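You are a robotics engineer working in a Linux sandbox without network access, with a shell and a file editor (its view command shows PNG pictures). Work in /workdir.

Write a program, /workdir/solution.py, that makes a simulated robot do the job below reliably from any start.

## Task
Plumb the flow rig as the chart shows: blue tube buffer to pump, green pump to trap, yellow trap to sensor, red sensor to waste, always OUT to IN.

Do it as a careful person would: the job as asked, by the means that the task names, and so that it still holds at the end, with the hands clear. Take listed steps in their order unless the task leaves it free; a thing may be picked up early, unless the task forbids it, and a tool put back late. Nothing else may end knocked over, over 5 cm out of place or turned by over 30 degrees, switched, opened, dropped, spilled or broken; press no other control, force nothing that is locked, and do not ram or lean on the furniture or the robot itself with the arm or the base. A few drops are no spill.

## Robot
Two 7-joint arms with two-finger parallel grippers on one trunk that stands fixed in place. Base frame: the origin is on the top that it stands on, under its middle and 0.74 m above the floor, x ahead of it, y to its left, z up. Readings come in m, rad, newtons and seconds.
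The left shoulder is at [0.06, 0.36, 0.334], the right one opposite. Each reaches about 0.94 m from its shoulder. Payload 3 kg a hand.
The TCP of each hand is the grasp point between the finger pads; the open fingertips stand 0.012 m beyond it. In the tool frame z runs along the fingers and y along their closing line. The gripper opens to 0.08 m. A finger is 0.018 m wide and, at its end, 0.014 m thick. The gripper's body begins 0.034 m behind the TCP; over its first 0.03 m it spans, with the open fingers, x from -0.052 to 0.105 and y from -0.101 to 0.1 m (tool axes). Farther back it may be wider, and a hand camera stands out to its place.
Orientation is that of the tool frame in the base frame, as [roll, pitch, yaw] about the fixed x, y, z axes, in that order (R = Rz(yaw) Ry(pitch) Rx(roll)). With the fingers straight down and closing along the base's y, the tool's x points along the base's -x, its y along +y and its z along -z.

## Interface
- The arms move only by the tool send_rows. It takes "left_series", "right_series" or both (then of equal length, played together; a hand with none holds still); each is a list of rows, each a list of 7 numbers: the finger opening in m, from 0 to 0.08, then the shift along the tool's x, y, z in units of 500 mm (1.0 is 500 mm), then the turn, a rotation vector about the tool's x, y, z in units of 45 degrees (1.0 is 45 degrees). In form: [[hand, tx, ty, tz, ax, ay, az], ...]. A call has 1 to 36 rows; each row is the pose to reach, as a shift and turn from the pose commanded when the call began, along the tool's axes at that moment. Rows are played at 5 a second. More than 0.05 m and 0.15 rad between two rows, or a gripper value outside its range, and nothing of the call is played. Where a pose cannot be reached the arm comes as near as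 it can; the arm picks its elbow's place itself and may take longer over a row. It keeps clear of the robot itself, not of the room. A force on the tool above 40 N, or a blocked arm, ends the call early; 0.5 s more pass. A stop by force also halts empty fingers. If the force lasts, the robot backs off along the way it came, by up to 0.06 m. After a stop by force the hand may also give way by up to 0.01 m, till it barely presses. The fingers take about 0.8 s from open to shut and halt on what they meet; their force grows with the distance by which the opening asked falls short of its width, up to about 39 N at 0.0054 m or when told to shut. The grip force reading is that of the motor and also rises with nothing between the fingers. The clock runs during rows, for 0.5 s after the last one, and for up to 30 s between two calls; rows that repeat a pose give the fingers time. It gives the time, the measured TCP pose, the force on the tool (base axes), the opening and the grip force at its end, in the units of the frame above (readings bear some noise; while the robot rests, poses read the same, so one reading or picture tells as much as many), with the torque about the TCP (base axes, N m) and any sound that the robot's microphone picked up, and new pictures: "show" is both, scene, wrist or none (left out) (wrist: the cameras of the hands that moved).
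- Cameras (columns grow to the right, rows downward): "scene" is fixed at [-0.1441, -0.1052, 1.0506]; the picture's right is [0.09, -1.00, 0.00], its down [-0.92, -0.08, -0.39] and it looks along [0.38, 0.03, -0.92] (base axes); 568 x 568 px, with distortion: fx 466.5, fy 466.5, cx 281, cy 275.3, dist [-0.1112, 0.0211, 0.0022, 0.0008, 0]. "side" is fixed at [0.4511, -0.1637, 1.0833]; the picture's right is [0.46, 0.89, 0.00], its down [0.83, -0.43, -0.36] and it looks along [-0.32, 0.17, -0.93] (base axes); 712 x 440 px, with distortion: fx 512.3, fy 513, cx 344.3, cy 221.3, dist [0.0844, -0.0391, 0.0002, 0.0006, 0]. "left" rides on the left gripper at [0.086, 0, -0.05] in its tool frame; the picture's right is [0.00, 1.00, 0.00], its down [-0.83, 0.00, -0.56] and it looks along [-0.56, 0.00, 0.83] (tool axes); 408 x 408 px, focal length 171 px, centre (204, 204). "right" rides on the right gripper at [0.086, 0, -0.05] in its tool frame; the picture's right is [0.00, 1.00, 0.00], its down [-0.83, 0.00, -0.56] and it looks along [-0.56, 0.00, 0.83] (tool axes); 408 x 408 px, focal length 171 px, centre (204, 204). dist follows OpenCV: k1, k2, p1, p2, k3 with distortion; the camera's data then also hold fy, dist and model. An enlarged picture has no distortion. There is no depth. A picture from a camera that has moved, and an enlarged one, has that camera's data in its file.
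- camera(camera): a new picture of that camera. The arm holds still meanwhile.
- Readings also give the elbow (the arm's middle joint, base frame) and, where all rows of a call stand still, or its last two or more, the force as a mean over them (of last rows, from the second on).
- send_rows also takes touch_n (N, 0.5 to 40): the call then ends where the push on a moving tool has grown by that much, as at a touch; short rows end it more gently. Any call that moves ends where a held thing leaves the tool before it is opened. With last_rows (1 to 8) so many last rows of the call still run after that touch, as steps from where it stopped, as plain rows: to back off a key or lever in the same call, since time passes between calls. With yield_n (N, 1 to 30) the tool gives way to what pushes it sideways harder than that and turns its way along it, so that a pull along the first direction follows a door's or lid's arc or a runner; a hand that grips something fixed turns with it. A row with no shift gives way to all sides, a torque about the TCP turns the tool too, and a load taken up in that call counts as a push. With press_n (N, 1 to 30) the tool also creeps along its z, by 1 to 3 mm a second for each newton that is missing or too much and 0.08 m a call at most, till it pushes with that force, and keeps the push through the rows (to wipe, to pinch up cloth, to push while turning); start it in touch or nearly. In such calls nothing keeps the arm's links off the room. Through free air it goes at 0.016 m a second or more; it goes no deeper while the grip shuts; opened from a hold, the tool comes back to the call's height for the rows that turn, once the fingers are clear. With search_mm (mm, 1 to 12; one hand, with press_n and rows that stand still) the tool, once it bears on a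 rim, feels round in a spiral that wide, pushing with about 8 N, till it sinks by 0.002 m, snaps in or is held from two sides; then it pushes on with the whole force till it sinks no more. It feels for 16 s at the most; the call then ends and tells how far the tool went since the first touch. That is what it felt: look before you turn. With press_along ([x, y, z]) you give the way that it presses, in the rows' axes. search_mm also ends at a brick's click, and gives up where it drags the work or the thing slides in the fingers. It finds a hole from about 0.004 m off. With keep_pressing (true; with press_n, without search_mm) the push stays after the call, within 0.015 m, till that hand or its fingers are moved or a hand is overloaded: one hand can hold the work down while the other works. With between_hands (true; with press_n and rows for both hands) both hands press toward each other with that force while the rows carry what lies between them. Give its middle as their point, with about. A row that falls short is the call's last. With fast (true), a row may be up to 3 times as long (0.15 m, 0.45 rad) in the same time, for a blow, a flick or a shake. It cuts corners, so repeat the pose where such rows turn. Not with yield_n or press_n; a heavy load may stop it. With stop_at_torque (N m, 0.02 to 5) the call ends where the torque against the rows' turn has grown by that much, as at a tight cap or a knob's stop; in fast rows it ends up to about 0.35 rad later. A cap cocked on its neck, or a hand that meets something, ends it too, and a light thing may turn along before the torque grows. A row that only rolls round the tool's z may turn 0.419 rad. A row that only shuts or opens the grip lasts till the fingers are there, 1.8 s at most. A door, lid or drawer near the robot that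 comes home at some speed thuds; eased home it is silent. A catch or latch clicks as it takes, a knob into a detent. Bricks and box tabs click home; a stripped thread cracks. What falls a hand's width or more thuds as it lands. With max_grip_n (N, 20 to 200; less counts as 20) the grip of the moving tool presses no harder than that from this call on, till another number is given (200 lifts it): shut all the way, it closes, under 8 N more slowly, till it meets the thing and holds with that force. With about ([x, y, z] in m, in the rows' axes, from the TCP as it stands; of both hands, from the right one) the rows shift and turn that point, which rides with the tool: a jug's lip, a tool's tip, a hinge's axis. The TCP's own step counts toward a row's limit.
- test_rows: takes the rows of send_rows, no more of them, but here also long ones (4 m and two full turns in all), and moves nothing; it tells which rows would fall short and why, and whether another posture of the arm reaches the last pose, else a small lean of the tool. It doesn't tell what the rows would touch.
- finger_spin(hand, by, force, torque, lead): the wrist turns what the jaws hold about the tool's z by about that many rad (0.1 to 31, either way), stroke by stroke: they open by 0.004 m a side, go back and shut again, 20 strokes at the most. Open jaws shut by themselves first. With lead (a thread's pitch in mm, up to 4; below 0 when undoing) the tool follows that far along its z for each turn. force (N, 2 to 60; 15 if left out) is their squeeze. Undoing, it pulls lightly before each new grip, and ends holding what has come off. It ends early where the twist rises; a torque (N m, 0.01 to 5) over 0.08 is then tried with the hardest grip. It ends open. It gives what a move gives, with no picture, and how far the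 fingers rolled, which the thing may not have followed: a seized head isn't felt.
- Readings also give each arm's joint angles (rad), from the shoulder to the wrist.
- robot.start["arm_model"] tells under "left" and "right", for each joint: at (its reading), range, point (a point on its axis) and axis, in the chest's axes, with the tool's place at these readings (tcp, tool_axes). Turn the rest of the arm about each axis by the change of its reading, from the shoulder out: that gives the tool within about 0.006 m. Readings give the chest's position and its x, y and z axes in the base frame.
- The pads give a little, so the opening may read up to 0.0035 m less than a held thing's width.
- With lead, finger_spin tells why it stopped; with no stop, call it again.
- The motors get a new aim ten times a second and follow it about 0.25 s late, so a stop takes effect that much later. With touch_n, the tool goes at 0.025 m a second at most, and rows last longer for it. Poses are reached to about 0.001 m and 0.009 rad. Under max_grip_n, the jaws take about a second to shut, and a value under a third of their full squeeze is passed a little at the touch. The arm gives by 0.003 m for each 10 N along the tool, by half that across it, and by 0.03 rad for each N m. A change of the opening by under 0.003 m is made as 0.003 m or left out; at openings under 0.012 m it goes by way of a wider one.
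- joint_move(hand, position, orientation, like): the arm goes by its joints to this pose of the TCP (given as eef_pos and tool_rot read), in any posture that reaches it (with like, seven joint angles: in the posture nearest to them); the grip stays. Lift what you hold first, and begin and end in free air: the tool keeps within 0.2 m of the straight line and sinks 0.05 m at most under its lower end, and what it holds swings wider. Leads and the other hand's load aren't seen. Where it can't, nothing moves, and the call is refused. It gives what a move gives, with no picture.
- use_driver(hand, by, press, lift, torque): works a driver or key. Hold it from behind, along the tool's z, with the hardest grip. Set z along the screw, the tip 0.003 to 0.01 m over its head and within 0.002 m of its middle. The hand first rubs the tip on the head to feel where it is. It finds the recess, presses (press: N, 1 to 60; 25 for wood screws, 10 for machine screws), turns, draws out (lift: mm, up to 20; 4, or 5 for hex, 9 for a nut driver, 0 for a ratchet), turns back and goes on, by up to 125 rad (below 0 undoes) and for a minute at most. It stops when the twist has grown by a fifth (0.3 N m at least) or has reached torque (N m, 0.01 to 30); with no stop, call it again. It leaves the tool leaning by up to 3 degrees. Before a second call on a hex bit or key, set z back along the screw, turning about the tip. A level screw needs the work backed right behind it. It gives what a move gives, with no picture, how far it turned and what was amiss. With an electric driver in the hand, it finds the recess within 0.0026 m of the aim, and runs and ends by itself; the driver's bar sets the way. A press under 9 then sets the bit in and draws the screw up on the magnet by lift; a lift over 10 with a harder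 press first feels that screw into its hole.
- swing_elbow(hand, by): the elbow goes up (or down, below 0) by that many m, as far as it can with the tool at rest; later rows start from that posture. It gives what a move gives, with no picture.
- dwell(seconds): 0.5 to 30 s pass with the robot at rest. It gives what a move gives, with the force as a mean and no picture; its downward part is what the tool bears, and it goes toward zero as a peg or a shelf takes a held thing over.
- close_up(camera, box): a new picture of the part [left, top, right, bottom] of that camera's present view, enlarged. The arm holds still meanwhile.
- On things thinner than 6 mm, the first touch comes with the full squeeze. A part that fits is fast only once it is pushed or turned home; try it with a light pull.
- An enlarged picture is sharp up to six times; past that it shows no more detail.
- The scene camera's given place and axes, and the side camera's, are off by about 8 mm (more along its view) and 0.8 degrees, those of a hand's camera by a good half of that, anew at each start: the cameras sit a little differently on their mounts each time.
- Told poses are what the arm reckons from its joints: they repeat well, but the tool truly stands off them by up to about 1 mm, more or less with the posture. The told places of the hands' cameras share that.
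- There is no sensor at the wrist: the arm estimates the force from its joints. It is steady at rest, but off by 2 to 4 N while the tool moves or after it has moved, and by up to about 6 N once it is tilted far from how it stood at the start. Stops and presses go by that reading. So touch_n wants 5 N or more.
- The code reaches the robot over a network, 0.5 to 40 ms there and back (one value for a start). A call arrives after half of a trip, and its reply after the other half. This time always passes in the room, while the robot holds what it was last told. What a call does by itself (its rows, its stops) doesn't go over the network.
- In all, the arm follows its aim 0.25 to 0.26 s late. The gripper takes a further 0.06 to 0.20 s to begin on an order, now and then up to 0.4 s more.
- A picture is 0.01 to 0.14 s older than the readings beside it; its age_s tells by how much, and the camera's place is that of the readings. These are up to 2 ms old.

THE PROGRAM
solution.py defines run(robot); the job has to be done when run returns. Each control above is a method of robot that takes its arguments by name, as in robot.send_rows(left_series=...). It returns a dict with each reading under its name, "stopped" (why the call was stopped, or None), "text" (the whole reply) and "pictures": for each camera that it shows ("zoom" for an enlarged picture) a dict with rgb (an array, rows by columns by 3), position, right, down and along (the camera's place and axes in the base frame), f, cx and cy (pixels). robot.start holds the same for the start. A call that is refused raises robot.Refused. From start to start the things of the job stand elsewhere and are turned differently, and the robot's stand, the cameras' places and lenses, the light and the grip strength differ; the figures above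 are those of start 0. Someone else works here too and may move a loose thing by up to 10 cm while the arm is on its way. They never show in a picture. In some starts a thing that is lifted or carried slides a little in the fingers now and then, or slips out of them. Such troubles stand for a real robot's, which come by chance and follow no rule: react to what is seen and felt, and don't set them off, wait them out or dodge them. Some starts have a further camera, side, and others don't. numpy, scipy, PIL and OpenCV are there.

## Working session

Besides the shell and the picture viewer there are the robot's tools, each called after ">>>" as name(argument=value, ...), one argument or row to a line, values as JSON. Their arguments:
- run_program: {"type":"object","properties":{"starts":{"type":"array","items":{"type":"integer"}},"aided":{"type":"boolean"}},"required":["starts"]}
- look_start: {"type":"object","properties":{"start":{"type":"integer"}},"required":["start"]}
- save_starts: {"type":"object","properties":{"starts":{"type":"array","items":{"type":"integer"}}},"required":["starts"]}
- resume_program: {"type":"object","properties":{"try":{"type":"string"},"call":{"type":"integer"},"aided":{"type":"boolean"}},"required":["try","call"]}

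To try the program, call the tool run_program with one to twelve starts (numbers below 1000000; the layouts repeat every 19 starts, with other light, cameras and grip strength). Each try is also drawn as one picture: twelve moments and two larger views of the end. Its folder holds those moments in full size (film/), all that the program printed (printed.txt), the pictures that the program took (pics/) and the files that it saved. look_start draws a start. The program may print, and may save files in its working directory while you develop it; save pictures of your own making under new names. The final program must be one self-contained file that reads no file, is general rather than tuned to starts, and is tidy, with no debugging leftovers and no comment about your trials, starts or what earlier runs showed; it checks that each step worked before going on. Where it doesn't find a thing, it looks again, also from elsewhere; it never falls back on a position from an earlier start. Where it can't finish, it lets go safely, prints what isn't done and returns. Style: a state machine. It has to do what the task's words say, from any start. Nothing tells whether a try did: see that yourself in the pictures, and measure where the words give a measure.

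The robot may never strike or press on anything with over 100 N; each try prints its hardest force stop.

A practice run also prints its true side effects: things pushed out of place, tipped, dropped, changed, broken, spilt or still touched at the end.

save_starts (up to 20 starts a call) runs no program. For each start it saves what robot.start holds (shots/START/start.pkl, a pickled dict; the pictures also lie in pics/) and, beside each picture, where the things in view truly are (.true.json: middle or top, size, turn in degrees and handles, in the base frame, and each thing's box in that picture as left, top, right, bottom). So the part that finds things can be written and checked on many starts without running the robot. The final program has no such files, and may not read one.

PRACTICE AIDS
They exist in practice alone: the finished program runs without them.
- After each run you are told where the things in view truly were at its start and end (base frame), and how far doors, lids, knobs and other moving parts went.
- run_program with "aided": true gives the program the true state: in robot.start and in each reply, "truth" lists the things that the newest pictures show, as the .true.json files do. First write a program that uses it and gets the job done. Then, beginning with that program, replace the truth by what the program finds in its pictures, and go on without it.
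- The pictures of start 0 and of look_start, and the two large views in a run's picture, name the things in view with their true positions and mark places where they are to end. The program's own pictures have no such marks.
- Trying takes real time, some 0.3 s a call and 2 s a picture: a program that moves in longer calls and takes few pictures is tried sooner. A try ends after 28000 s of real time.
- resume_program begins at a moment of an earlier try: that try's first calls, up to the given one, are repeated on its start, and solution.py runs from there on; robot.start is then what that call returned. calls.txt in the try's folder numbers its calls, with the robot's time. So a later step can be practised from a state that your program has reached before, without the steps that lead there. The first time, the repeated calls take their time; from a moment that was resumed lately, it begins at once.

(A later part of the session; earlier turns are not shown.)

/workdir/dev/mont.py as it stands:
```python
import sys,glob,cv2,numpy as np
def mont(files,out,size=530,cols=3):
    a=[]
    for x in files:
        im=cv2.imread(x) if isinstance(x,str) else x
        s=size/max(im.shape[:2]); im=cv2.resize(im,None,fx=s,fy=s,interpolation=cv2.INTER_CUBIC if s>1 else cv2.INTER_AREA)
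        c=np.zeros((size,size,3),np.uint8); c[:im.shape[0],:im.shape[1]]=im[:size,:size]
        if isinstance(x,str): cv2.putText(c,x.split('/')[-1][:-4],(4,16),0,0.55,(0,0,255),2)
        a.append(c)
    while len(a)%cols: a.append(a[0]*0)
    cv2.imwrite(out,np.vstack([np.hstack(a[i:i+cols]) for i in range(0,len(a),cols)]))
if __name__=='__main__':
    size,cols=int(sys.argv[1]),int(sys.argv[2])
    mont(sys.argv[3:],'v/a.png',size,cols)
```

```bash
cd /workdir && sed -n 1,430p src/e_job.py
```

```text
# ---------------------------------------------------------------------------------------------
# The state machine
# ---------------------------------------------------------------------------------------------

MOST_LOOKS = 24  # for one port
MOST_STOWING_LOOKS = 8
MOST_SECOND_LOOKS = 7  # for a tube's second end, before the tube is begun afresh
MOST_IDLE_LOOKS = 3
MOST_FRESH_STARTS = 3  # for one tube
MOST_INSPECTIONS = 12
MOST_SETBACKS = 30
PLUGGING_LIMIT = 0.1  # how far toward its own side an arm can plug
# Places (x, y, tilt) by way of which the left hand may travel; leaning back unwinds the arm.
DETOURS = ([], [(0.215, -0.04, 8.0)], [(0.22, -0.04, -10.0)])
# The way (x, y, z, tilt, yaw) of the left hand round the rig's corner to its siding, with a tube
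# hanging from it; the right one mirrors it.
HOIST_WAY = ((0.30, 0.0, 0.44, -20), (0.31, 0.14, 0.44, -20), (0.31, 0.28, 0.44, -20),
             (0.33, 0.43, 0.44, -20), (0.42, 0.49, 0.44, 0, 90))
# The way on which each hand lets a hanging tube down, on the side where no tube is plugged yet.
LANDING_WAYS = {"left": ((0.25, -0.2, 0.44, 0), (0.25, -0.2, 0.25, 0), (0.24, -0.2, 0.12, 10)),
                "right": ((0.29, 0.15, 0.44, -20), (0.26, 0.14, 0.24, -10), (0.24, 0.06, 0.14, 0))}
# How the left hand may turn and roll to get at a port, plainest first; the right one mirrors it.
APPROACHES = np.array([(0, 0), (0, 8), (0, -8), (0, 15), (0, -15), (0, 22), (0, -22), (-2, -15),
                       (-2, -22), (-3.5, -22), (-3.5, -28)])
# Turns and slopes about a port's mouth that free a connector which sticks half way.
ROCKING = [(0, 0), (0, 0), (0, 0), (0, 2), (0, 4), (0, 6), (0, 8), (0, 8), (3, 6), (3, 3), (0, 3),
           (-3, 3), (-3, 0), (0, -2), (0, -4), (0, -4), (0, -1)]


@dataclass
class Effort:
    """What has been tried for the port in hand."""
    port: Port
    keeper: Arm = None  # the arm that is to stow the tube, if it isn't to be plugged yet
    looks: int = 0
    idle_looks: int = 0  # since the tube was last moved
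    blind_looks: int = 0  # those of them that showed no end of it
    snags: int = 0
    rechecked: bool = False
    stuck: set = field(default_factory=set)  # arms that found no good grip as things lie
    too_short: set = field(default_factory=set)  # arms that didn't reach the port
    bad_grips: list = field(default_factory=list)
    used_spots: list = field(default_factory=list)


class Plumber:
    """Each state is a method that returns the next state; None ends the job."""

    def __init__(self, robot):
        self.robot = robot
        readings = dict(robot.start)
        self.arms = [Arm(robot, readings, "left", 1), Arm(robot, readings, "right", -1)]
        self.arm = None  # the arm at work; the other one is parked
        self.plugged, self.given_up, self.begun_afresh = set(), [], []
        self.effort = self.grip = self.overview = self.target = self.failed_state = None
        self.crept, self.reseated = [], []  # ports whose connector has crept out a little
        self.to_stow = [Effort(PORTS[-4], self.arms[1]), Effort(PORTS[-1], self.arms[0])]
        self.stowed = {}  # for a colour, the arm in whose siding it lies
        self.ends, self.connectors, self.clouds = [], [], {}
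        self.setbacks = self.inspections = 0
        self.verified = False

    def run(self):
        state = self.clear_the_way
        while state is not None and self.setbacks < MOST_SETBACKS + 5:
            try:
                state = state()
            except (Setback, self.robot.Refused) as setback:
                print(f"{state.__name__}: {setback}")
                self.setbacks += 1
                self.failed_state, state = state, self.recover
        missing = [str(port) for port in PORTS if port not in self.plugged]
        print("Not done: " + "; ".join(missing) if missing else "All four tubes are plugged in.")

    # --- getting about ------------------------------------------------------------------------

    @property
    def rig(self):
        return self.arm.rig

    @property
    def popped(self):
        """Whether a connector was heard to come out since the last inspection."""
        return any(arm.heard_pop for arm in self.arms) and self.inspections < MOST_INSPECTIONS

    @property
    def among_tubes(self):
        """Whether the hand is where it may catch on a plugged tube."""
        return bool(self.plugged) and not self.arm.beside

    def other_arm(self):
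        return self.arms[self.arm is self.arms[0]]

    def room(self, pose):
        """How far the hand and the connector in it would be from the rig at this pose."""
        if self.rig is None:
            return np.inf
        points = hand_points(pose, self.arm.opening)
        if self.holding() and self.grip.on_collar:
            points = np.r_[points, (pose @ self.grip.held).place([[NOSE[1], 0.0, -NOSE[2]]])]
        return self.rig.clearance(points, self.plugged)

    def slack(self, pose):
        """The length of tube to spare between the hand at this pose and the end that is plugged."""
        if not self.holding() or self.effort.port.partner not in self.plugged:
            return np.inf
        held, stub = min(self.grip.spot, RELIEF[0]), 0.03  # the tube leaves each hold straight
        tail = (pose @ self.grip.held).place([held - stub, 0.0, 0.0])
        root = self.rig.seat(self.effort.port.partner).at(RELIEF[0] - stub)
        return TUBE_LENGTH + held + RELIEF[0] - 2 * stub - np.linalg.norm(tail - root)

    def routes(self, goal):
        """Ways to the goal that pass over the tubes and clear the rig, the most direct first."""
        here, side = self.arm.pose, self.arm.side
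        gap = min(trunk_gap(here, side), trunk_gap(goal, side)) - 0.008
        margin = min(0.005, self.room(here), self.room(goal)) - 0.001
        spare = min(0.0, self.slack(here), self.slack(goal)) - 0.015
        choices = [TRAVEL_HEIGHTS] if self.holding() else [TRAVEL_HEIGHTS[1:], TRAVEL_HEIGHTS[:1]]
        if here.is_near(goal, 0.025, 20) and min(here.position[2], goal.position[2]) > 0.04:
            yield [goal]
        for heights, detour in itertools.product(choices, [[]] if self.arm.beside else DETOURS):
            for height, slant in itertools.product(heights, (False, True)):
                start, end = (pose.drawn_back(rise / -pose.axes[2, 2]) if slant else
                              pose.shifted(rise * UP) for pose in (here, goal)
                              for rise in [max(height - pose.position[2], 0.0)])
                middle = [self.arm.mirrored(x, y, height, tilt) for x, y, tilt in detour]
                way = [here, start, *middle, end, goal]
                legs = [(a, b) for a, b in zip(way, way[1:]) if not a.is_near(b, 0.002, 0.5)]
                if all(self.room(pose) > margin and self.slack(pose) > spare
                       and trunk_gap(pose, side) > gap
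                       for a, b in legs for pose in a.towards(b, 0.015)):
                    yield [b for _, b in legs[:-1]] + [goal]
                    break

    def route(self, goal, *then):
        """A way to the goal that the arm can follow, also on through further poses; or None."""
        return next((way for way in self.routes(goal) if self.arm.can_reach(*way, *then)), None)

    def travel(self, goal):
        """Go to the goal, or as near to it as the arm comes.

        An empty hand rises from among the tubes gently, and gives way to one that clings to it."""
        arm = self.arm
        rising = self.among_tubes and not self.holding() and arm.pose.position[2] < 0.085
        for limit in (6.0, 6.0, 7.0, 8.0, 15.0):
            way = self.route(goal)
            if way is None and not self.holding() and arm.pose.position[2] < 0.15:
                opening = arm.opening
                arm.retrace(0.15)
                arm.opening, rising, way = opening, False, self.route(goal)
            way = way or [*self.routes(goal), None][0]
            if way is None:
                raise Setback("there is no clear way")
            if not rising:
                return self.follow(*way)
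            if arm.haul(way, limit, 0.02):
                return None
            aside = arm.pose.shifted(0.025 * unit(arm.pull * [1, 1, 0] - 2.0 * self.rig.inward))
            if self.room(aside) > 0.0:
                arm.move(aside, step=0.012)
        raise Setback("a tube clings to the hand")

    def follow(self, *way):
        """Go along a way; with a tube in the hand, gently enough not to pull the others out.

        A tube that catches with one end plugged may be winding round another one. It is taken
        all the way back, to be drawn out by its plugged end."""
        if not (self.holding() and self.among_tubes):
            return self.arm.move(*way, step=0.025 if self.holding() else 0.04)
        effort = self.effort
        winding = effort.port.partner in self.plugged and self.grip.spot > -0.1
        limit = min(6.0 + 1.5 * effort.snags ** 2, 30.0)
        if not self.arm.haul(way, limit, 0.5 if winding else 0.04):
            effort.snags += 1
            effort.idle_looks = MOST_IDLE_LOOKS * winding
            self.note_bad_grip()
            self.put_down()
            raise Setback("the tube is caught")

    def first_in_reach(self, options, approach):
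        """The first option with a pose that the hand gets to by way of approach(option)."""
        failed = []
        for option in options:
            if len(failed) < 40 and not any(option.pose.is_near(pose, 0.02, 3) for pose in failed):
                if self.route(approach(option), option.pose):
                    return option
                failed.append(option.pose)
        return None

    def come_up(self):
        """Bring the working hand up to its ready pose, in a posture with the elbow on top."""
        arm, ready = self.arm, self.arm.ready_pose(self.arm.beside)
        if arm.miss(ready) > 0.01:
            self.travel(ready)
        if arm.pose.position[2] < 0.24:
            arm.raise_whole(0.31)
        if arm.pose.position[2] < 0.24:
            raise Setback("the hand doesn't come up")
        if arm.twisted or arm.miss(ready) > 0.01:
            arm.swing_to(ready)

    def put_arm_away(self):
        if self.arm is not None:
            self.come_up()
            self.arm.swing_to(self.arm.park_pose, PARK_JOINTS)
            self.arm = None

    def take_arm(self, arm, beside=False):
        """Bring this arm to work, before the rig or in its siding, and park the other one."""
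        if arm is not self.arm or arm.beside != beside:
            self.put_arm_away()
            self.arm = arm
            arm.swing_to(arm.ready_pose(beside))
        elif arm.twisted:
            self.come_up()

    def look(self, points=None):
        """A picture from the working hand, without the connectors that are plugged in."""
        view = self.arm.look(points)
        for port in self.plugged:
            view.hide(self.rig.seat(port).rims(RELIEF[0], COLLAR[1], COLLAR[2] + 0.0015))
        return view

    def holding(self):
        return (self.grip is not None and self.arm.opening == 0.0
                and self.arm.width > self.grip.widths[0])

    def let_go(self, gap=0.011, retreat=0.0):
        """Open the fingers by gap, retreat from the panel, and draw the hand back along them."""
        self.grip = None
        self.arm.set_opening(float(np.clip(self.arm.width + gap, 0.018, 0.08)))
        clear = self.arm.pose.shifted(-retreat * self.rig.inward)
        self.arm.move(clear, clear.drawn_back(0.024), step=0.012)

    def leave_port(self):
        """A push leaves the arm aiming into the panel, so the hand first has to back away."""
        self.let_go(0.02, 0.008)

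    def put_down(self):
        """Lower what the hand holds to just above the table, and let go of it."""
        arm = self.arm
        if self.holding() and arm.pose.position[2] > 0.3 and not arm.beside:
            arm.move(*(arm.mirrored(*place) for place in LANDING_WAYS[arm.name]), step=0.02)
        if self.holding():
            arm.feel_to(arm.pose.at_height(0.028))
        self.grip = None
        arm.set_opening(max(arm.opening, 0.025))

    def back_off(self):
        """Get the hand out of a tight place, by the first of a few ways that is free."""
        here = self.arm.pose
        goals = [here.shifted(shift) for shift in (
            [0.015, 0.0, 0.025], [0.0, 0.0, 0.03], [-0.02, 0.0, 0.02], [-0.02, 0.0, 0.0],
            [0.0, -0.04 * np.sign(here.position[1]), 0.01])]
        for goal in sorted(goals, key=lambda goal: -min(self.room(goal), 0.006)):
            if self.room(goal) > 0.0:
                with contextlib.suppress(Setback):
                    return self.arm.move(goal, step=0.015)

    def can_deliver(self, arm):
        """Whether this arm can take the connector where it is to go: to its port, or a siding."""
        if self.effort.keeper:
            return arm is self.effort.keeper
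        return (arm.side * self.rig.mouth(self.effort.port)[1] < PLUGGING_LIMIT
                and arm.name not in self.effort.too_short)

    def is_final(self, grip, arm):
        """Whether that can be done with this grip, without setting the connector down again."""
        fit = grip.fit_to_plug and grip.port == self.effort.port
        return (grip.fit_to_hoist if self.effort.keeper else fit) and self.can_deliver(arm)

    # --- getting ready ------------------------------------------------------------------------

    def clear_the_way(self):
        """Park both hands high above their sidings."""
        for arm in sorted(self.arms, key=lambda arm: arm.side * arm.pose.position[1]):
            x, y, z = arm.pose.position
            arm.opening = 0.08
            arm.move(Pose(np.array([min(x, 0.54), y, max(z, 0.42)]), tool_axes()), arm.park_pose)
            arm.swing_to(arm.park_pose, PARK_JOINTS)
        return self.find_the_rig

    def find_the_rig(self):
        """With each hand: find the rig, then calibrate the camera on its ports."""
        for arm in self.arms:
            for y, tilt in ((0.0, 12.0), (-0.08, 5.0), (0.05, 20.0)):
                if arm.rig is None:
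                    self.take_arm(arm)
                    self.come_up()
                    arm.move(arm.mirrored(0.23, y, 0.24, tilt))
                    self.calibrate_arm(arm, find_rig(arm.look()))
            if arm.rig is None:
                print(f"The {arm.name} camera doesn't find the rig.")
                return self.finish
        return self.choose_port

    def calibrate_arm(self, arm, rough):
        if rough is None:
            return
        arm.rig, views, side, result = rough, [], arm.side, None
        try:
            for y, z, yaw, tilt, roll in ((0.03, 0.11, -30, 10, 0), (-0.04, 0.11, 25, 10, 0),
                                          (-0.14, 0.11, 0, 20, 0), (-0.10, 0.16, 0, -10, 15)):
                self.travel(Pose(rough.to_base([-0.065, y * side, z]),
                                 tool_axes(rough.yaw + yaw * side, tilt, roll * side)))
                field_of_view = CAMERA_PLACE + around(UP, 0.82) @ CAMERA_AXES
                views.append(arm.look(arm.pose.place(field_of_view)))
            result = calibrate(views, rough)
        finally:
            arm.mount, arm.rig = result or (np.zeros(6), None)

    # --- finding a connector ------------------------------------------------------------------

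    def choose_port(self):
        """Take the tubes in their order; a port that was given up gets a second turn at the end."""
        waiting = [port for port in PORTS
                   if port not in self.plugged and self.given_up.count(port) < 2]
        if self.to_stow:
            self.effort = self.to_stow.pop(0)
            self.take_arm(self.effort.keeper)
            return self.seek
        if self.crept and not waiting:
            return self.reseat
        if self.popped or not (waiting or self.verified or self.inspections >= MOST_INSPECTIONS):
            return self.inspect
        if not waiting:
            return self.finish
        self.effort = Effort(min(waiting, key=self.given_up.count))
        return self.seek

    @property
    def loose(self):
        """Whether neither end of the tube in hand is plugged."""
        return self.effort.port.partner not in self.plugged

    def port_for(self, end, ends):
        """Each end of a loose tube goes to the port on its own side, or the tube would twist.

        The sides are told near the tube's bend, as its legs may lie crossed."""
        port = self.effort.port
        others = [one for one in ends if np.linalg.norm(one.centre - end.centre) > 0.015]
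        if not self.loose or len(others) != 1:
            return port
        ahead, apart = self.rig.inward, end.centre - others[0].centre
        if end.axis @ others[0].axis > 0.0:
            ahead, apart = end.axis + others[0].axis, end.at(-0.11) - others[0].at(-0.11)
        same_side = np.cross(ahead, apart)[2] * self.rig.outward(port)[1] > 0.0
        return port if same_side else port.partner

    def start_with_far_port(self, place):
        """Of a loose tube's ports the farther comes first, as its end tows the other one along."""
        effort = self.effort
        ports = (effort.port, effort.port.partner)
        if self.loose and not (effort.looks or effort.keeper or set(ports) & set(self.given_up)):
            effort.port = max(ports, key=lambda port: abs(self.rig.mouth(port)[1] - place[1]))

    def siding_to_search(self):
        """The arm in whose siding the tube is to be sought next; None for before the rig."""
        likeliest = self.stowed.get(self.effort.port.colour)
        places = sorted([None, *self.arms], key=lambda place: place is not likeliest)
        return places[self.effort.blind_looks // 3 % 3] if self.loose else None

    def seek(self):
        """Look over the whole table for a loose end of the right colour, and choose an arm."""
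        effort, keeper = self.effort, self.siding_to_search()
        if self.popped:
            return self.inspect
        if effort.keeper and (keeper or effort.looks >= MOST_STOWING_LOOKS):
            return self.choose_port
        if effort.looks >= MOST_LOOKS:
            self.given_up.append(effort.port)
            return self.choose_port
        hopeless = effort.idle_looks >= MOST_IDLE_LOOKS or effort.looks >= MOST_SECOND_LOOKS
        fresh_starts = self.begun_afresh.count(effort.port.colour)
        if hopeless and not self.loose and fresh_starts < MOST_FRESH_STARTS:
            return self.unplug
        self.arm.opening = 0.08
        if not (keeper and self.arm.beside):
            self.take_overview()
        if keeper:
            x, y = ((0.0, 0.0), (0.02, 0.05), (-0.07, -0.03))[effort.idle_looks % 3]
            self.ends, self.target = [], self.rig.siding(keeper.side) + [x, y * keeper.side, 0.0]
            self.start_with_far_port(self.target)
            self.take_arm(keeper, beside=True)
            return self.survey
        if not self.ends:
            self.target = self.rig.to_base([-0.1, (0.0, 0.17, -0.17)[effort.idle_looks % 3], 0.0])
            return self.survey
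        self.start_with_far_port(np.mean([end.centre for end in self.ends], axis=0))
        ends = sorted(self.ends, key=lambda end: self.port_for(end, self.ends) != effort.port)
        place = ends[effort.idle_looks // 2 % len(ends)].centre
        close = [end.centre for end in ends if np.linalg.norm(end.centre - place) < 0.1]
        self.target = np.mean(close, axis=0)
        self.take_arm(min(self.arms, key=lambda arm: self.arm_cost(arm, place)))
        return self.survey

    def take_overview(self):
        """Look at all the table before the rig, and note where the tube's free ends seem to be."""
        self.take_arm(self.arm)
        y = (0.0, -0.1, 0.04)[self.effort.idle_looks // 2 % 3]
        self.travel(self.arm.mirrored(self.rig.origin[0] - 0.02, y, 0.24, -20.0))
        self.overview = self.look()
        ends = spot_connectors([self.overview], self.effort.port.colour, self.rig, np.zeros(3),
                               (COLLAR[2],), 0.3, reach=0.4)[:1 + self.loose]
        self.ends = [end for end in ends if end.quality > ends[0].quality - 0.25]

    def arm_cost(self, arm, place):
        """Arms work best on the side away from them; the one that can deliver is preferred."""
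        effort = self.effort
        ys = arm.side * np.array([place[1], self.rig.mouth(effort.port)[1]])
        hardship = strain(Pose(place + 0.008 * UP, tool_axes(0.0, 13.0)), arm.side)
        return (20.0 * (arm.name in effort.stuck) + 2.0 * min(hardship, 4.0)
                + (10.0 if effort.keeper else 2.0) * (not self.can_deliver(arm))
                + 0.5 * (arm is not self.arm) + 8.0 * max(*ys, 0.03))

    def measure(self):
        """Measure the connectors and the tubes about the target from three sides."""
        effort, arm, views = self.effort, self.arm, []
        effort.looks += 1
        effort.idle_looks += 1
        arm.opening = 0.08
        if arm.beside:
            x, y, _ = self.rig.siding(arm.side) * [1, arm.side, 1]
            area = around(self.target, 0.14)
            stands = [(x + 0.02, y, 0.18, -15.0)]
            stands += [(x - 0.02, y + aside, 0.16, -6.0) for aside in (0.055, -0.055)]
        else:
            x, y = self.rig.origin[0], np.clip(arm.side * self.target[1], -0.12, 0.0)
            area = around(np.r_[min(self.target[0] - 0.02, x - 0.11), self.target[1], 0.0], 0.125)
            stands = [(x - 0.02, y, 0.18, -20.0)]
```

```bash
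cd /workdir && sed -n 431,860p src/e_job.py
```

```text
            stands += [(x - 0.075, y + aside, 0.16, -6.0) for aside in (0.08, -0.08)]
        for stand in stands:
            self.travel(arm.mirrored(*stand))
            views.append(self.look(area))
        self.connectors = measure_connectors(views, effort.port.colour, self.rig, self.target)
        self.clouds = {colour: np.r_[tube_points(views, colour, self.rig),
                                     nose_points(views, colour, self.rig, self.target)]
                       for colour in PAINTS}

    def survey(self):
        """Take a close look at the loose ends, and at their tube for places to grip it."""
        effort = self.effort
        self.measure()
        effort.blind_looks += not self.connectors
        for port, connector in itertools.product((effort.port, effort.port.partner),
                                                 self.connectors):
            depth, beside = self.depth_in(port, connector)
            if beside < 0.003 and depth > NOSE[1] - NOSE[0] - 0.0015:
                self.plugged.add(port)
                return self.choose_port
        return self.choose_grip if self.connectors else self.seek

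    def depth_in(self, port, connector):
        """How deep the nose's tip is in the port, and how far from the port's axis."""
        depth, side, height = (connector.at(NOSE[1]) - self.rig.mouth(port)) @ self.rig.axes
        return depth, np.hypot(side, height)

    def ranked_grips(self, grips, arm):
        """The grips that this arm may reach, with what they cost it, the cheapest first.

        The oftener the connector has been laid out in vain, the dearer it is to do so again."""
        detour = min(1.65 + 0.6 * len(self.effort.used_spots), 5.0)
        ranked = [replace(grip, cost=grip.cost + strain(grip.pose, arm.side)
                          + detour * (not self.is_final(grip, arm))) for grip in grips]
        return sorted((grip for grip in ranked if grip.cost < np.inf), key=lambda grip: grip.cost)

    def choose_grip(self):
        """Take the cheapest grip that the arm reaches, unless the other arm has a better one."""
        effort, grips, scene = self.effort, [], (self.clouds, self.rig, self.plugged)
        for connector in self.connectors:
            port = self.port_for(connector, max(self.connectors, self.ends, key=len))
            for grip in possible_grips(connector, port, *scene):
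                grip.cost += (1.0 if effort.keeper else 3.0) * (port != effort.port)
                risk = winding_risk(grip.point, port, *scene)
                grip.cost += 20.0 * risk / (1 + len(effort.used_spots) // 2)
                for bad in effort.bad_grips:
                    grip.cost += 2.0 * np.exp(-np.linalg.norm(grip.pose.position - bad) / 0.01)
                if not self.arm.beside or (grip.facing and in_siding(grip.pose.position)):
                    grips.append(grip)
        own, other = (self.ranked_grips(grips, arm) for arm in (self.arm, self.other_arm()))
        if other and not effort.stuck:
            own = [grip for grip in own if grip.cost < other[0].cost + 1.2]
        self.arm.opening = 0.025
        self.grip = self.first_in_reach(own, lambda grip: grip.way_in[0])
        if self.grip is not None:
            return self.hover
        effort.stuck = {self.arm.name}
        return self.seek

    # --- taking it ----------------------------------------------------------------------------

    def hover(self):
        """Stand over the place to be gripped and check that the connector still lies there."""
        grip, effort = self.grip, self.effort
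        above, colour = grip.way_in[0], effort.port.colour
        self.arm.opening = grip.opening
        self.travel(above)
        if self.arm.miss(above) > 0.008:
            self.note_bad_grip()
            raise Setback("the hand doesn't get over the connector")
        view = self.look(around(grip.point, 0.035, 0.01))
        if grip.on_collar:
            seen = fit_connector([view], colour, grip.connector, (0.004, 0.004, 0.0003, 8, 1))
            shift = np.linalg.norm(seen.centre - grip.connector.centre)
            there = seen.quality > 0.6 and shift < 0.003
        else:
            patch = grip.point + grid(*[np.linspace(-0.005, 0.005, 5)] * 2, [0.0])[:, :, 0]
            there = view.sample(view.paints[colour] + view.covered(colour), patch).max() > 0.5
        if there or effort.rechecked:
            effort.rechecked = False
            return self.take
        effort.rechecked, self.grip = True, None
        return self.seek

    def note_bad_grip(self):
        """Shun this place from now on; after three bad grips the other arm gets a turn."""
        self.effort.bad_grips.append(self.grip.pose.position)
        if len(self.effort.bad_grips) % 3 == 0:
            self.effort.stuck = {self.arm.name}

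    def take(self):
        """Feel down to the connector, shut the fingers and judge by their width what they hold."""
        grip, arm, effort = self.grip, self.arm, self.effort
        if arm.feel_to(*grip.way_in[1:]) < 0.006:
            arm.set_opening(0.0)
        if not self.holding() or arm.width > grip.widths[1]:
            self.note_bad_grip()
            self.let_go()
            return self.seek
        effort.stuck, effort.idle_looks, effort.blind_looks = set(), 0, 0
        grip.fit_to_plug &= arm.pose.is_near(grip.pose, 0.003, 5)
        grip.held = arm.pose.inverse() @ grip.pose @ grip.held
        grip.held.position[1] = 0.0
        depth, beside = self.depth_in(effort.port, grip.connector)
        if depth > 0.0 and beside < 0.005 and self.is_final(grip, arm):
            return self.press
        out = arm.pose.shifted(way_out(grip, arm.pose, self.clouds) + 0.002 * UP)
        out = out if self.room(out) > 0.003 else arm.pose
        self.follow(out, out.drawn_back(0.024))
        if arm.beside:
            return self.fetch
        if not self.is_final(grip, arm):
            return self.lay_out
        return self.stow if effort.keeper else self.carry

    def check_hold(self):
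        if not self.holding():
            raise Setback("the connector slipped out")

    def hoist(self, way):
        """Carry a hanging tube along a high way, noting where it would be if it fell."""
        for place in way:
            self.check_hold()
            self.arm.swing_to(self.arm.mirrored(*place))
            self.stowed[self.effort.port.colour] = self.arm if self.arm.beside else None

    def lift_clear(self):
        """Draw the whole tube up from among the others."""
        y = min(self.arm.side * self.arm.pose.position[1], 0.1)
        self.travel(self.arm.mirrored(0.27, y, 0.36, -5.0))

    def let_down(self, way=()):
        """Bring a hanging tube along the way to before the rig, and let it down, still held."""
        above, *down = LANDING_WAYS[self.arm.name]
        self.hoist([*(place for place in way if place[1] > above[1]), above])
        self.arm.move(*(self.arm.mirrored(*place) for place in down), step=0.02)
        self.check_hold()
        self.connectors, self.grip.connector.centre = [], self.arm.pose.position * [1, 1, 0]

    def stow(self):
        """Lift the whole tube off the table, and lay it down in the arm's siding."""
        side = self.arm.side
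        self.lift_clear()
        self.hoist(HOIST_WAY)
        self.travel(Pose(self.rig.siding(side) + [-0.03, 0.04 * side, 0.05], tool_axes(90 * side)))
        self.check_hold()
        self.put_down()
        return self.choose_port

    def fetch(self):
        """Lift the whole tube out of the siding, and bring it before the rig."""
        self.travel(self.arm.mirrored(*HOIST_WAY[-1]))
        self.let_down(HOIST_WAY[-2::-1])
        return self.carry if self.is_final(self.grip, self.arm) else self.lay_out

    def free_space(self, place):
        """How far the other tubes are from a place on the table, as the overview showed them."""
        offsets = 0.002 * grid(np.arange(-40, 26), np.arange(-25, 26), [0.0])[:, :, 0]
        lying = np.r_[place[:2], TUBE_RADIUS] + offsets
        rise = PORT_HEIGHT + 0.008 + self.rig.to_rig(lying)[..., :1] / 3  # of a tube from a port
        hanging = lying + np.clip(rise, 0.0, PORT_HEIGHT) * UP
        (x, y, _), view, free = np.moveaxis(offsets, -1, 0), self.overview, 0.05
        for colour in set(PAINTS) - {self.effort.port.colour}:
            hung = any(port.colour == colour for port in self.plugged)
            taken = view.sample(view.paints[colour], hanging if hung else lying) > 0.4
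            tail = 0.04 * hung  # a hanging tube would also prop up the tube behind the connector
            free = np.hypot(1.2 * (x - np.clip(x, -tail, 0.0)), y)[taken].min(initial=free)
        return free

    def lane(self):
        """The y at which the connector in hand is best laid, and the cost per metre off it."""
        port = self.grip.port
        in_a_loop = any(Rig.port_y(other) < Rig.port_y(port) < Rig.port_y(other.partner)
                        for other in self.plugged if other.partner in self.plugged)
        if len(self.plugged) > 1 and not in_a_loop:
            return self.rig.mouth(port)[1], 15.0
        return (self.arm.pose.position[1] + self.rig.mouth(port)[1]) / 2, 6.0

    def place_cost(self, place):
        """How badly the connector in hand would lie at this place, for its next grip."""
        port, y, (lane, price) = self.grip.port, place[1], self.lane()
        best_depth = 0.06 if MODULE_TOPS[port.module][1] > 0.15 else 0.075
        cost = 30 * abs(self.rig.to_rig(place)[0] + best_depth) + price * abs(y - lane)
        cost += 70 * (0.05 - self.free_space(place))
        sides = [arm.side for arm in self.arms if self.can_deliver(arm)]
        cost += 40 * max(sum(sides) * y - 0.04, 0.0)  # within easy reach of an arm that can deliver
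        others = [one for one in self.connectors
                  if one is not self.grip.connector and self.grip.trailing < 0.04]
        for other in others if self.loose else [self.rig.seat(port.partner)]:
            apart = (place - other.centre) @ self.rig.outward(port)  # on the port's side
            cost += 70 * np.clip(0.05 - apart, 0.0, 0.04)
        for used in self.effort.used_spots:
            cost += np.exp(-np.linalg.norm(place - used) / 0.02)
        return cost

    def laying_places(self):
        """Places for the front of the stiff piece in the hand, with where the connector would end.

        Returns a list of (cost, place, end), the best first."""
        start, partner, places = self.grip.connector.centre, self.grip.port.partner, []
        for depth, y in itertools.product((0.05, 0.06, 0.075, 0.09, 0.11, 0.14),
                                          np.arange(-0.21, 0.211, 0.015)):
            place = np.array([self.rig.to_base([-depth, y, 0.0])[0], y, COLLAR[2]])
            if partner in self.plugged and np.linalg.norm(place - self.rig.mouth(partner)) > 0.21:
                continue
            distance = np.linalg.norm(start - place) + 1e-6
            end = place + (start - place) * min(self.grip.trailing / distance, 1.0)
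            cost = self.place_cost(end) + 40 * max(self.arm.side * y - 0.06, 0.0)
            cost += 80 * max(min(self.grip.trailing, 0.05) - np.linalg.norm(end - start), 0.0)
            places.append((cost, place, end))
        return sorted(places, key=lambda place: place[0])[:90]

    def laying_poses(self):
        """Grips as they could be set down to make the connector lie better, the best first."""
        grip, arm, options = self.grip, self.arm, []
        spare = min(0.015, self.slack(arm.pose) + 0.02)
        hand = grip.held.inverse().shifted([grip.trailing, 0.0, 0.0])
        share = min(grip.trailing / 0.08, 1.0)  # of the trailing tube in the connector's heading
        for (cost, place, end), heading, pitch in itertools.product(
                self.laying_places(), range(-180, 180, 15), (0, 10, -10)):
            pose = Pose(place, attitude(self.rig.yaw + heading, pitch)) @ hand
            height = max(pose.position[2] + abs(pitch) / 3000, lowest_height(pose.axes))
            pose = pose.at_height(height + 0.001)
            hardship = strain(pose, arm.side)
            if (hardship < 3.0 and abs(heading_of(-pose.axes[:, 0])) < 120
                    and pose.place(HAND_BODY)[:, 2].min() > 0.012
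                    and self.slack(pose) > spare and self.room(pose) > 0.005):
                bend = share * wrap(heading_of(end - place) - heading)
                across = abs(wrap(heading + bend))
                needed = 0.04 + 0.1 * np.sin(np.radians(min(across, 180 - across) - 25))
                total = cost + (1 - 0.6 * share) * across / 25 + abs(bend) / 60 + abs(pitch) / 30
                total += 60 * max(needed + self.rig.to_rig(end)[0], 0.0)  # room to grip it again
                options.append(replace(grip, point=end, pose=pose, cost=total + hardship))
        return sorted(options, key=lambda option: option.cost)

    def lay_out(self):
        """Lay the connector in a free place before the rig, pointing at it, for a better grip."""
        arm, effort = self.arm, self.effort
        chosen = self.first_in_reach(self.laying_poses(), lambda one: one.pose.shifted(0.025 * UP))
        if chosen is None:
            self.note_bad_grip()
            self.put_down()
            self.back_off()
            return self.seek
        self.target = chosen.point
        effort.used_spots.append(self.target)
        self.travel(chosen.pose.shifted(0.025 * UP))
        self.check_hold()
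        arm.feel_to(chosen.pose)
        carry_on = self.grip.on_collar and self.can_deliver(arm)
        self.let_go()
        return self.survey if carry_on and effort.looks < 3 and not arm.twisted else self.seek

    # --- plugging it --------------------------------------------------------------------------

    def plug_pose(self, gap, yaw, roll):
        """The hand's pose that holds the nose that gap before the port.

        The nose points up a little, as the push bends the wrist the other way. Further pushes
        with the same grip try other slopes."""
        axes = attitude(self.rig.yaw + yaw, (2, 6, -2)[self.grip.presses % 3], roll)
        tip = self.rig.mouth(self.effort.port) - gap * self.rig.inward
        return Pose(tip - NOSE[1] * axes[:, 0], axes) @ self.grip.held.inverse()

    def way_to_port(self):
        """Poses that lead before the port, the last being the one to press from; or None."""
        for yaw, roll in self.arm.side * APPROACHES:
            before = self.plug_pose(0.012, 3 * yaw, roll)
            start, home = self.plug_pose(0.004, yaw, roll), self.plug_pose(-0.011, yaw, roll)
            if self.rig.clearance(home.place(HAND_BODY), self.plugged) > 0.0015:
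                way = self.route(before, start, home)
                if way:
                    return way + [start]
        return None

    def carry(self):
        """Bring the connector before its port."""
        way = self.way_to_port()
        if way is None:
            other_can = self.can_deliver(self.other_arm())
            self.effort.too_short = {self.arm.name} if other_can else set()
            return self.lay_out
        self.follow(*way[:-1])
        return self.aim

    def aim(self):
        """Look how the connector now sits in the fingers, and set its nose before the hole."""
        arm, grip = self.arm, self.grip
        self.check_hold()
        expected = arm.pose @ grip.held
        view = arm.look(around(expected.position, 0.015, 0.015))
        seen = measure_held(view, self.effort.port.colour, expected)
        if seen is None:
            grip.held = arm.pose.inverse() @ expected.shifted(-0.012 * UP)  # it may hang lower
            return self.lay_out
        grip.held = arm.pose.inverse() @ seen
        grip.held.position[1] = 0.0
        sound = grip.presses < 3 and grip.lean < MOST_LEAN + 6 and not grip.by_the_rim
        way = sound and self.way_to_port()
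        if not way:
            return self.lay_out
        arm.move(*way, step=0.008)
        if arm.miss(way[-1]) > 0.006:
            raise Setback("the hand doesn't get to the port")
        return self.press

    def press(self):
        """Press the connector in, feeling for the hole and if need be rocking it, till it snaps."""
        arm, port, inward = self.arm, self.effort.port, self.rig.inward
        snapped = arm.push([arm.pose] * 3, inward, search_mm=5)
        if not snapped and self.holding():
            mouth = Pose(self.rig.mouth(port), self.rig.axes)
            hand = mouth.inverse() @ arm.pose
            poses = [mouth @ Pose(np.zeros(3), attitude(*turn)) @ hand for turn in ROCKING]
            snapped = arm.push(poses, inward)
        if snapped:
            self.plugged.add(port)
            self.verified = False
            self.leave_port()
            return self.choose_port
        self.grip.presses += 1
        arm.move(arm.pose.shifted(-0.02 * inward), step=0.005)
        return self.aim

    # --- checking and ending ------------------------------------------------------------------

    def inspect(self):
        """Look at every port; those whose collar doesn't meet the panel are to be done again."""
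        self.inspections += 1
        for arm in self.arms:
            arm.heard_pop = False
        arm, unseen, self.crept = self.arm, set(self.plugged), []
        arm.opening = 0.08
        self.take_arm(arm)
        for y in -arm.side * np.array([0.17, 0.0, -0.17, 0.1, -0.1]):
            seats = {port: self.rig.seat(port) for port in unseen
                     if abs(self.rig.port_y(port) - y) < 0.13}
            if not seats:
                continue
            place = self.rig.to_base([-0.05, y, 0.15])
            place[1] = arm.side * np.clip(arm.side * place[1], -0.18, 0.08)
            self.travel(Pose(place, tool_axes(self.rig.yaw, -5.0)))
            view = arm.look(np.concatenate([around(seat.centre, 0.03) for seat in seats.values()]))
            gaps = {}
            for port, seat in seats.items():
                seen = fit_connector([view], port.colour, seat, (0.004, 0.001, 0.0001, 2, 1))
                gap = (seat.centre - seen.centre) @ self.rig.inward
                if seen.quality > 0.6 and gap < 0.0035:
                    gaps[port] = gap
            unseen -= set(gaps)
            flush = min([0.0002, *gaps.values()])
            self.crept += [port for port, gap in gaps.items()
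                           if gap - flush > 0.0005 + 0.001 * self.reseated.count(port)]
        self.plugged -= unseen
        self.verified = True
        return self.choose_port

    def take_seated(self, port):
        """Take hold of the connector in this port, which becomes the port in hand."""
        self.effort, seat = Effort(port), self.rig.seat(port)
        self.take_arm(self.arm if self.arm.side * seat.centre[1] < 0.05 else self.other_arm())
        self.grip = make_grip(port, seat, PLUG_SPOT, seat.at(PLUG_SPOT), seat.axis, self.rig.yaw,
                              24.0, 0.009)
        arm = self.arm
        arm.opening = self.grip.opening + 0.003
        for yaw, roll in arm.side * APPROACHES:
            home = self.plug_pose(NOSE[0] - NOSE[1], yaw, roll)
            free = self.rig.clearance(home.place(HAND_BODY), self.plugged) > 0.002
            way = free and self.route(home.drawn_back(0.03), home)
            if way:
                arm.move(*way)
                if arm.feel_to(home) < 0.003:
                    arm.set_opening(0.0)
                break
        return self.holding() and arm.width < self.grip.widths[1]

    def reseat(self):
        """Press a connector that has crept out a little home again."""
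        self.reseated.append(self.crept.pop())
        self.verified = False
        if self.take_seated(self.reseated[-1]):
            self.arm.push([self.arm.pose] * 5, self.rig.inward, force=22)
        self.leave_port()
        return self.choose_port

    def unplug(self):
        """A tube's second end can't be had: pull out the first one, and lay the tube out afresh."""
        port = self.effort.port.partner
        self.begun_afresh.append(port.colour)
        if not self.take_seated(port):
            self.leave_port()
            return self.choose_port
        self.plugged.discard(port)
        self.arm.move(self.arm.pose.shifted(-0.025 * self.rig.inward), step=0.005)
        self.arm.heard_pop = False
        self.check_hold()
        self.lift_clear()
        self.let_down()
        return self.lay_out

    def recover(self):
        """After a setback: put down what is held, get the hand clear and look afresh."""
        arm = self.arm
        if arm is None:
            return self.clear_the_way if self.setbacks < MOST_SETBACKS else None
        on_its_way = self.failed_state in (self.take, self.carry, self.aim, self.press)
        if self.holding() and on_its_way and not arm.beside:
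            self.back_off()
            return self.lay_out
        self.put_down()
        self.back_off()
        if self.setbacks >= MOST_SETBACKS:
            return self.finish
        if any(arm.rig is None for arm in self.arms):
            return self.find_the_rig
        busy = self.effort is not None and self.effort.port not in self.plugged
        return self.seek if busy else self.choose_port

    def finish(self):
        self.put_arm_away()
        return None


def run(robot):
    Plumber(robot).run()
```

```bash
cd /workdir && cat dev/col.py; cat dev/vw.py; cat dev/wrap.py; cat dev/sum.py; ls dev
```

```text
import sys,pickle,glob,cv2,numpy as np
sys.path.insert(0,'dev')
from clean import *
np.set_printoptions(precision=2,suppress=True,linewidth=200)
out=[]
for f in sorted(glob.glob('runs/0[234]*/log.pkl')):
    try: L=pickle.load(open(f,'rb'))['views']
    except Exception: continue
    for i,v in enumerate(L):
        if v['state'] not in('survey','inspect','hover') or not v['truth'] or (v['state']=='survey' and i%3): continue
        rgb=cv2.imdecode(v['png'],1)[...,::-1]
        V=View(dict(v,rgb=rgb),v['axes'],v['mount'],v['white'])
        for t in v['truth']:
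            if 'connector' not in t['name']: continue
            c=np.array(t['centre'])
            if not V.shows(c,12) or (c-V.origin)@V.axes[2]<0.03: continue
            pts=c+grid([-.002,0,.002],[-.002,0,.002],[0.002])[:,:,0]
            raw=np.median(V.sample(rgb.astype(np.float32),pts).reshape(-1,3),axis=0)
            col=t['name'].split()[0]
            out.append((f.split('/')[1],i,col,raw,v['white'],float(np.median(V.sample(V.paints[col],pts))),c,np.median(rgb.reshape(-1,3),axis=0)))
pickle.dump(out,open('dev/col.pkl','wb')); print(len(out))
import sys,pickle,cv2,numpy as np
sys.path.insert(0,'dev')
from mont import mont
L=pickle.load(open(f'runs/{sys.argv[1]}/log.pkl','rb'))['views']
size,cols=int(sys.argv[2]),int(sys.argv[3])
sel=[]
for a in sys.argv[4:]:
    if a.isdigit(): sel.append(int(a))
    elif ':' in a and a[0].isdigit(): sel+=list(range(*[int(x) for x in a.split(':')]))
    else:
        st,*r=a.split(':'); r=[int(x) for x in r]
        sel+=[i for i,v in enumerate(L) if v['state']==st][slice(*r) if r else slice(None)]
ims=[]
for i in sel:
    v=L[i]; im=cv2.imdecode(v['png'],1)[::-1,::-1].copy()
    cv2.putText(im,f"{i} #{v['n']} {v['state']} {v['cam'][0]} p{v['port']}",(4,20),0,0.7,(0,0,255),2); ims.append(im)
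mont(ims,'v/a.png',size,cols)


# ======================= development logging (not part of the final program) =======================
import pickle as _pk, time as _tm, traceback as _tb
np.set_printoptions(precision=4, suppress=True, linewidth=200)
_LOG = {'views': [], 'events': []}
_F = open('dev.txt', 'w')
def _say(*a):
    print(*a, file=_F, flush=True)
_PL = [None]; _LIMIT = 2000
class _Spy:
    def __init__(s, r): s._r = r; s.start = r.start; s.Refused = r.Refused; s.truth = None; s.n = 0
    def __getattr__(s, k):
        f = getattr(s._r, k)
        def g(**kw):
            r = f(**kw); s.n += 1
            if r.get('time_s', 0) > _LIMIT: raise RuntimeError('dev time limit')
            s.t = r.get('time_s', 0)
            if r.get('truth'): s.truth = r['truth']
            if k in ('camera', 'close_up'):
                s.pic = list(r['pictures'].values())[0]
            elif k == 'test_rows':
                if 'fall short' in r['text']: _say('      test no:', r['text'][28:130])
            else:
                h = kw.get('hand') or ('left' if 'left_series' in kw else 'right')
                ex = [l for l in r['text'].split('\n') if not l.startswith(("left_", "right_", "chest", "time_s", "head")) and "joints allow" not in l]
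                R = Rotation.from_euler('xyz', r[h + '_tool_rot']).as_matrix() @ np.diag([-1., 1, -1])
                e = Rotation.from_matrix(R).as_euler('ZYX', degrees=True) * [1, -1, 1]
                _say(f"    #{s.n} {r['time_s']} {k[:4]} {h[0]} {[a for a in kw if a.endswith('_n')] or ''} p", np.array(r[h + '_eef_pos']), np.round(e, 1), 'F', r[h + '_contact_force'], 'w', r[h + '_width'], 'q', np.round(r[h + '_joint angles'], 1), 'ey', r[h + '_elbow'][1], ' | '.join(ex)[:330])
            return r
        return g
_look = Arm.look
def _look2(self, points=None):
    v = _look(self, points); pl = _PL[0]
    ok, jpg = cv2.imencode('.png', np.ascontiguousarray(self.robot.pic['rgb'][..., ::-1]))
    g = pl.grip
    _LOG['views'].append(dict({k: x for k, x in self.robot.pic.items() if k != 'rgb'}, png=jpg, n=self.robot.n, cam=self.name, state=pl._state, pos=self.pose.position, axes=self.pose.axes, mount=self.mount, white=self.white, rig=None if self.rig is None else self.rig.pose, truth=self.robot.truth, colour=pl.effort and pl.effort.port.colour, port=pl.effort and PORTS.index(pl.effort.port), held=g and (g.held.position.copy(), g.held.axes), plugged=[PORTS.index(p) for p in pl.plugged], target=pl.target))
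    _say(f'    #{self.robot.n} view {len(_LOG["views"]) - 1}')
    return v
Arm.look = _look2
_fit = fit_connector
def fit_connector(views, colour, guess, spread, rounds=2):
    c = _fit(views, colour, guess, spread, rounds)
    if len(views) == 1: _say('      fit', colour, np.round((c.centre - guess.centre) * 1000, 1), round(heading_of(c.axis) - heading_of(guess.axis), 1), round(c.quality, 2))
    return c
_mh = measure_held
def measure_held(view, colour, expected):
    p = _mh(view, colour, expected)
    ts = [t for t in _PL[0].robot.truth or [] if t['name'] == colour + ' connector']
    t = min(ts, key=lambda t: np.linalg.norm(np.array(t['centre']) - expected.position)) if ts else None
    _say('      held', None if p is None else (np.round((p.position - expected.position) * 1000, 1), round(pitch_of(p.axes[:, 0]))), 'true', t and (np.round((np.array(t['centre']) - expected.position) * 1000, 1), t['tilt'] - 90))
    return p
def _wrap_state(name):
    f = getattr(Plumber, name)
    def g(self):
        self._state = name; t = _tm.process_time()
        _say(name.upper(), self.effort and self.effort.port, self.arm and self.arm.name)
        n0 = self.robot.n
        try: r = f(self)
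        except (Setback, self.robot.Refused) as e: _say('  SETBACK', e); raise
        finally: _LOG['events'].append((name, self.effort and PORTS.index(self.effort.port), n0))
        if name == 'find_the_rig':
            for a in self.arms: _say('  rig', a.rig and a.rig.pose, a.mount)
        if name == 'seek': _say('  target', self.target)
        if name == 'lay_out': _say('  end', self.target)
        if name == 'survey':
            for c in self.connectors: _say('  conn', c.centre, round(heading_of(c.axis)), round(pitch_of(c.axis)), round(c.quality, 2))
            for t_ in self.robot.truth or []:
                if t_['name'] == self.effort.port.colour + ' connector': _say('  true', t_['centre'], wrap(t_['yaw'] + 90), t_['tilt'] - 90)
        if name == 'choose_grip' and r.__name__ == 'hover':
            q = self.grip; e = Rotation.from_matrix(q.pose.axes @ np.diag([-1., 1, -1])).as_euler('ZYX', degrees=True) * [1, -1, 1]
            _say('  grip', q.pose.position, np.round(e), 'spot', round(q.spot, 3), 'open', round(q.opening, 3), 'cost', round(q.cost, 2), 'plug' if q.fit_to_plug else '', 'side', np.round(q.sidestep[:2] * 1000))
        if _tm.process_time() - t > 2: _say('  cpu', round(_tm.process_time() - t, 1))
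        return r
    g.__name__ = name
    setattr(Plumber, name, g)
for _n in 'clear_the_way find_the_rig choose_port seek survey unplug choose_grip hover take stow fetch lay_out carry aim press inspect reseat recover finish'.split():
    if hasattr(Plumber, _n): _wrap_state(_n)
def run(robot):
    pl = _PL[0] = Plumber(_Spy(robot))
    try:
        pl.run()
    except Exception:
        _say(_tb.format_exc()); print(_tb.format_exc()[-500:] if 'dev time' not in _tb.format_exc() else 'DEV LIMIT')
    ev = _LOG['events']
    print(' '.join(f"{k}:" + ''.join({'seek': 's', 'survey': 'v', 'unplug': 'U', 'take': 't', 'lay_out': 'L', 'stow': 'S', 'fetch': 'F', 'press': 'P', 'recover': '!', 'inspect': 'I', 'reseat': 'R'}.get(n, '') for n, p, _ in ev if p == k) for k in range(8)))
    _pk.dump(_LOG, open('log.pkl', 'wb'))
import sys,re
import numpy as np
run=sys.argv[1]; a=int(sys.argv[2]) if len(sys.argv)>2 else 0; b=int(sys.argv[3]) if len(sys.argv)>3 else 1e9
n=0; st=''; line=''; out=[]; view=0; first=True
def nums(s): return [float(x) for x in re.findall(r'-?\d+\.?\d*',s)]
for l in open(f'runs/{run}/dev.txt'):
    m=re.match(r'\s+#(\d+)',l)
    if m: n=int(m[1])
    if not a<=n<=b: continue
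    if l[0]!=' ':
        w=l.split(); st=w[0] if w else st
        if st in('SURVEY','FOLLOW_TUBE'): line+=f"\n#{n} {w[1][0]}:{w[4][:4]}{w[5][0]} {w[6][0]}{' FOLLOW'*(st!='SURVEY')}"; first=True
        elif st in('INSPECT','UNPLUG','RESEAT','RECOVER','FINISH'): line+=f' [{st}]'
        elif st in('STOW','FETCH'): line+=' '+st
        elif st=='PRESS': line+=' P'
        elif st=='LAY_OUT': line+=' L'
    elif m and ' view ' in l:
        view=int(l.split()[-1])
        if st in('SURVEY','FOLLOW_TUBE') and first: line+=f' v{view}'; first=False
        if st=='AIM': line+=f' aim{view}'
    elif l.startswith('  conn'): v=nums(l); line+=f" c({v[0]*1000:.0f},{v[1]*1000:.0f},{v[2]*1000:.0f} h{v[3]:.0f} p{v[4]:.0f} q{v[5]*100:.0f})"
    elif l.startswith('  grip'): v=nums(l); line+=f" G(y{v[3]:.0f} t{v[4]:.0f} s{v[6]*1000:.0f} ${v[8]:.1f}{' plug' if 'plug' in l else ''}{' side%.0f,%.0f'%tuple(v[9:11]) if any(v[9:11]) else ''})"
    elif l.startswith('  end'): v=nums(l); line+=f"->{v[0]*1000:.0f},{v[1]*1000:.0f}"
    elif l.startswith('  SETBACK'): line+=' !'+re.sub(r'stopped in row \d+ \(\w+ hand\): ','',l[10:].strip())[:32]
    elif l.startswith('      held'): line+=' None' if 'held None' in l else ''
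    elif l.startswith('      fit') and st=='HOVER': v=nums(l); line+='' if v[-1]>0.6 and np.hypot(*v[:2])<3 else f' moved{v[:2]}q{v[-1]}'
    elif m:
        if st=='TAKE' and 'touch_n' in l and 'stopped' in l: line+=' touch'
        if st=='TAKE' and 'touch_n' in prev and ' w' not in line[line.rfind(' G('):]: line+=f" w{float(re.search(r' w (\S+)',l)[1])*1000:.1f}"
        if st=='LAY_OUT' and 'touch_n' in l: v=nums(l.split(' p ')[1]); line=line[:line.rfind(' L')+2]+''.join(re.findall(r' <[^>]*>',line[line.rfind(' L'):]))+f"({v[0]*1000:.0f},{v[1]*1000:.0f},{v[2]*1000:.0f} y{v[3]:.0f} t{v[4]:.0f})"
        h=re.search(r'heard: ([^|]*)',l)
        if h: line+=f" <{h[1].strip()}@{n}>"
    if m: prev=l
print(line)
ba.py
ba0.pkl
body.py
body2.py
body3.py
build.sh
chk.py
clean.py
col.pkl
col.py
dec.py
e1.py
e10.py
e11.py
e2.py
e3.py
e4.py
e5.py
e6.py
e7.py
e8.py
e9.py
first.py
flip.py
fold.py
g.py
geo.py
gs.py
ik.py
kin.py
lay.py
ld.py
lib.py
mont.py
ov.py
post.py
r14.py
reach.py
reachfit.py
seat.py
sh.py
sid.py
slide.py
sub.py
sum.py
t1.py
t2.py
t3.py
t4.py
t5.py
t6.py
t7.py
t8.py
t_see.py
top.py
vw.py
wrap.py
x_hoist.py
x_hook.py
x_kin.py
x_link.py
x_pull.py
x_reach.py
x_up.py
```

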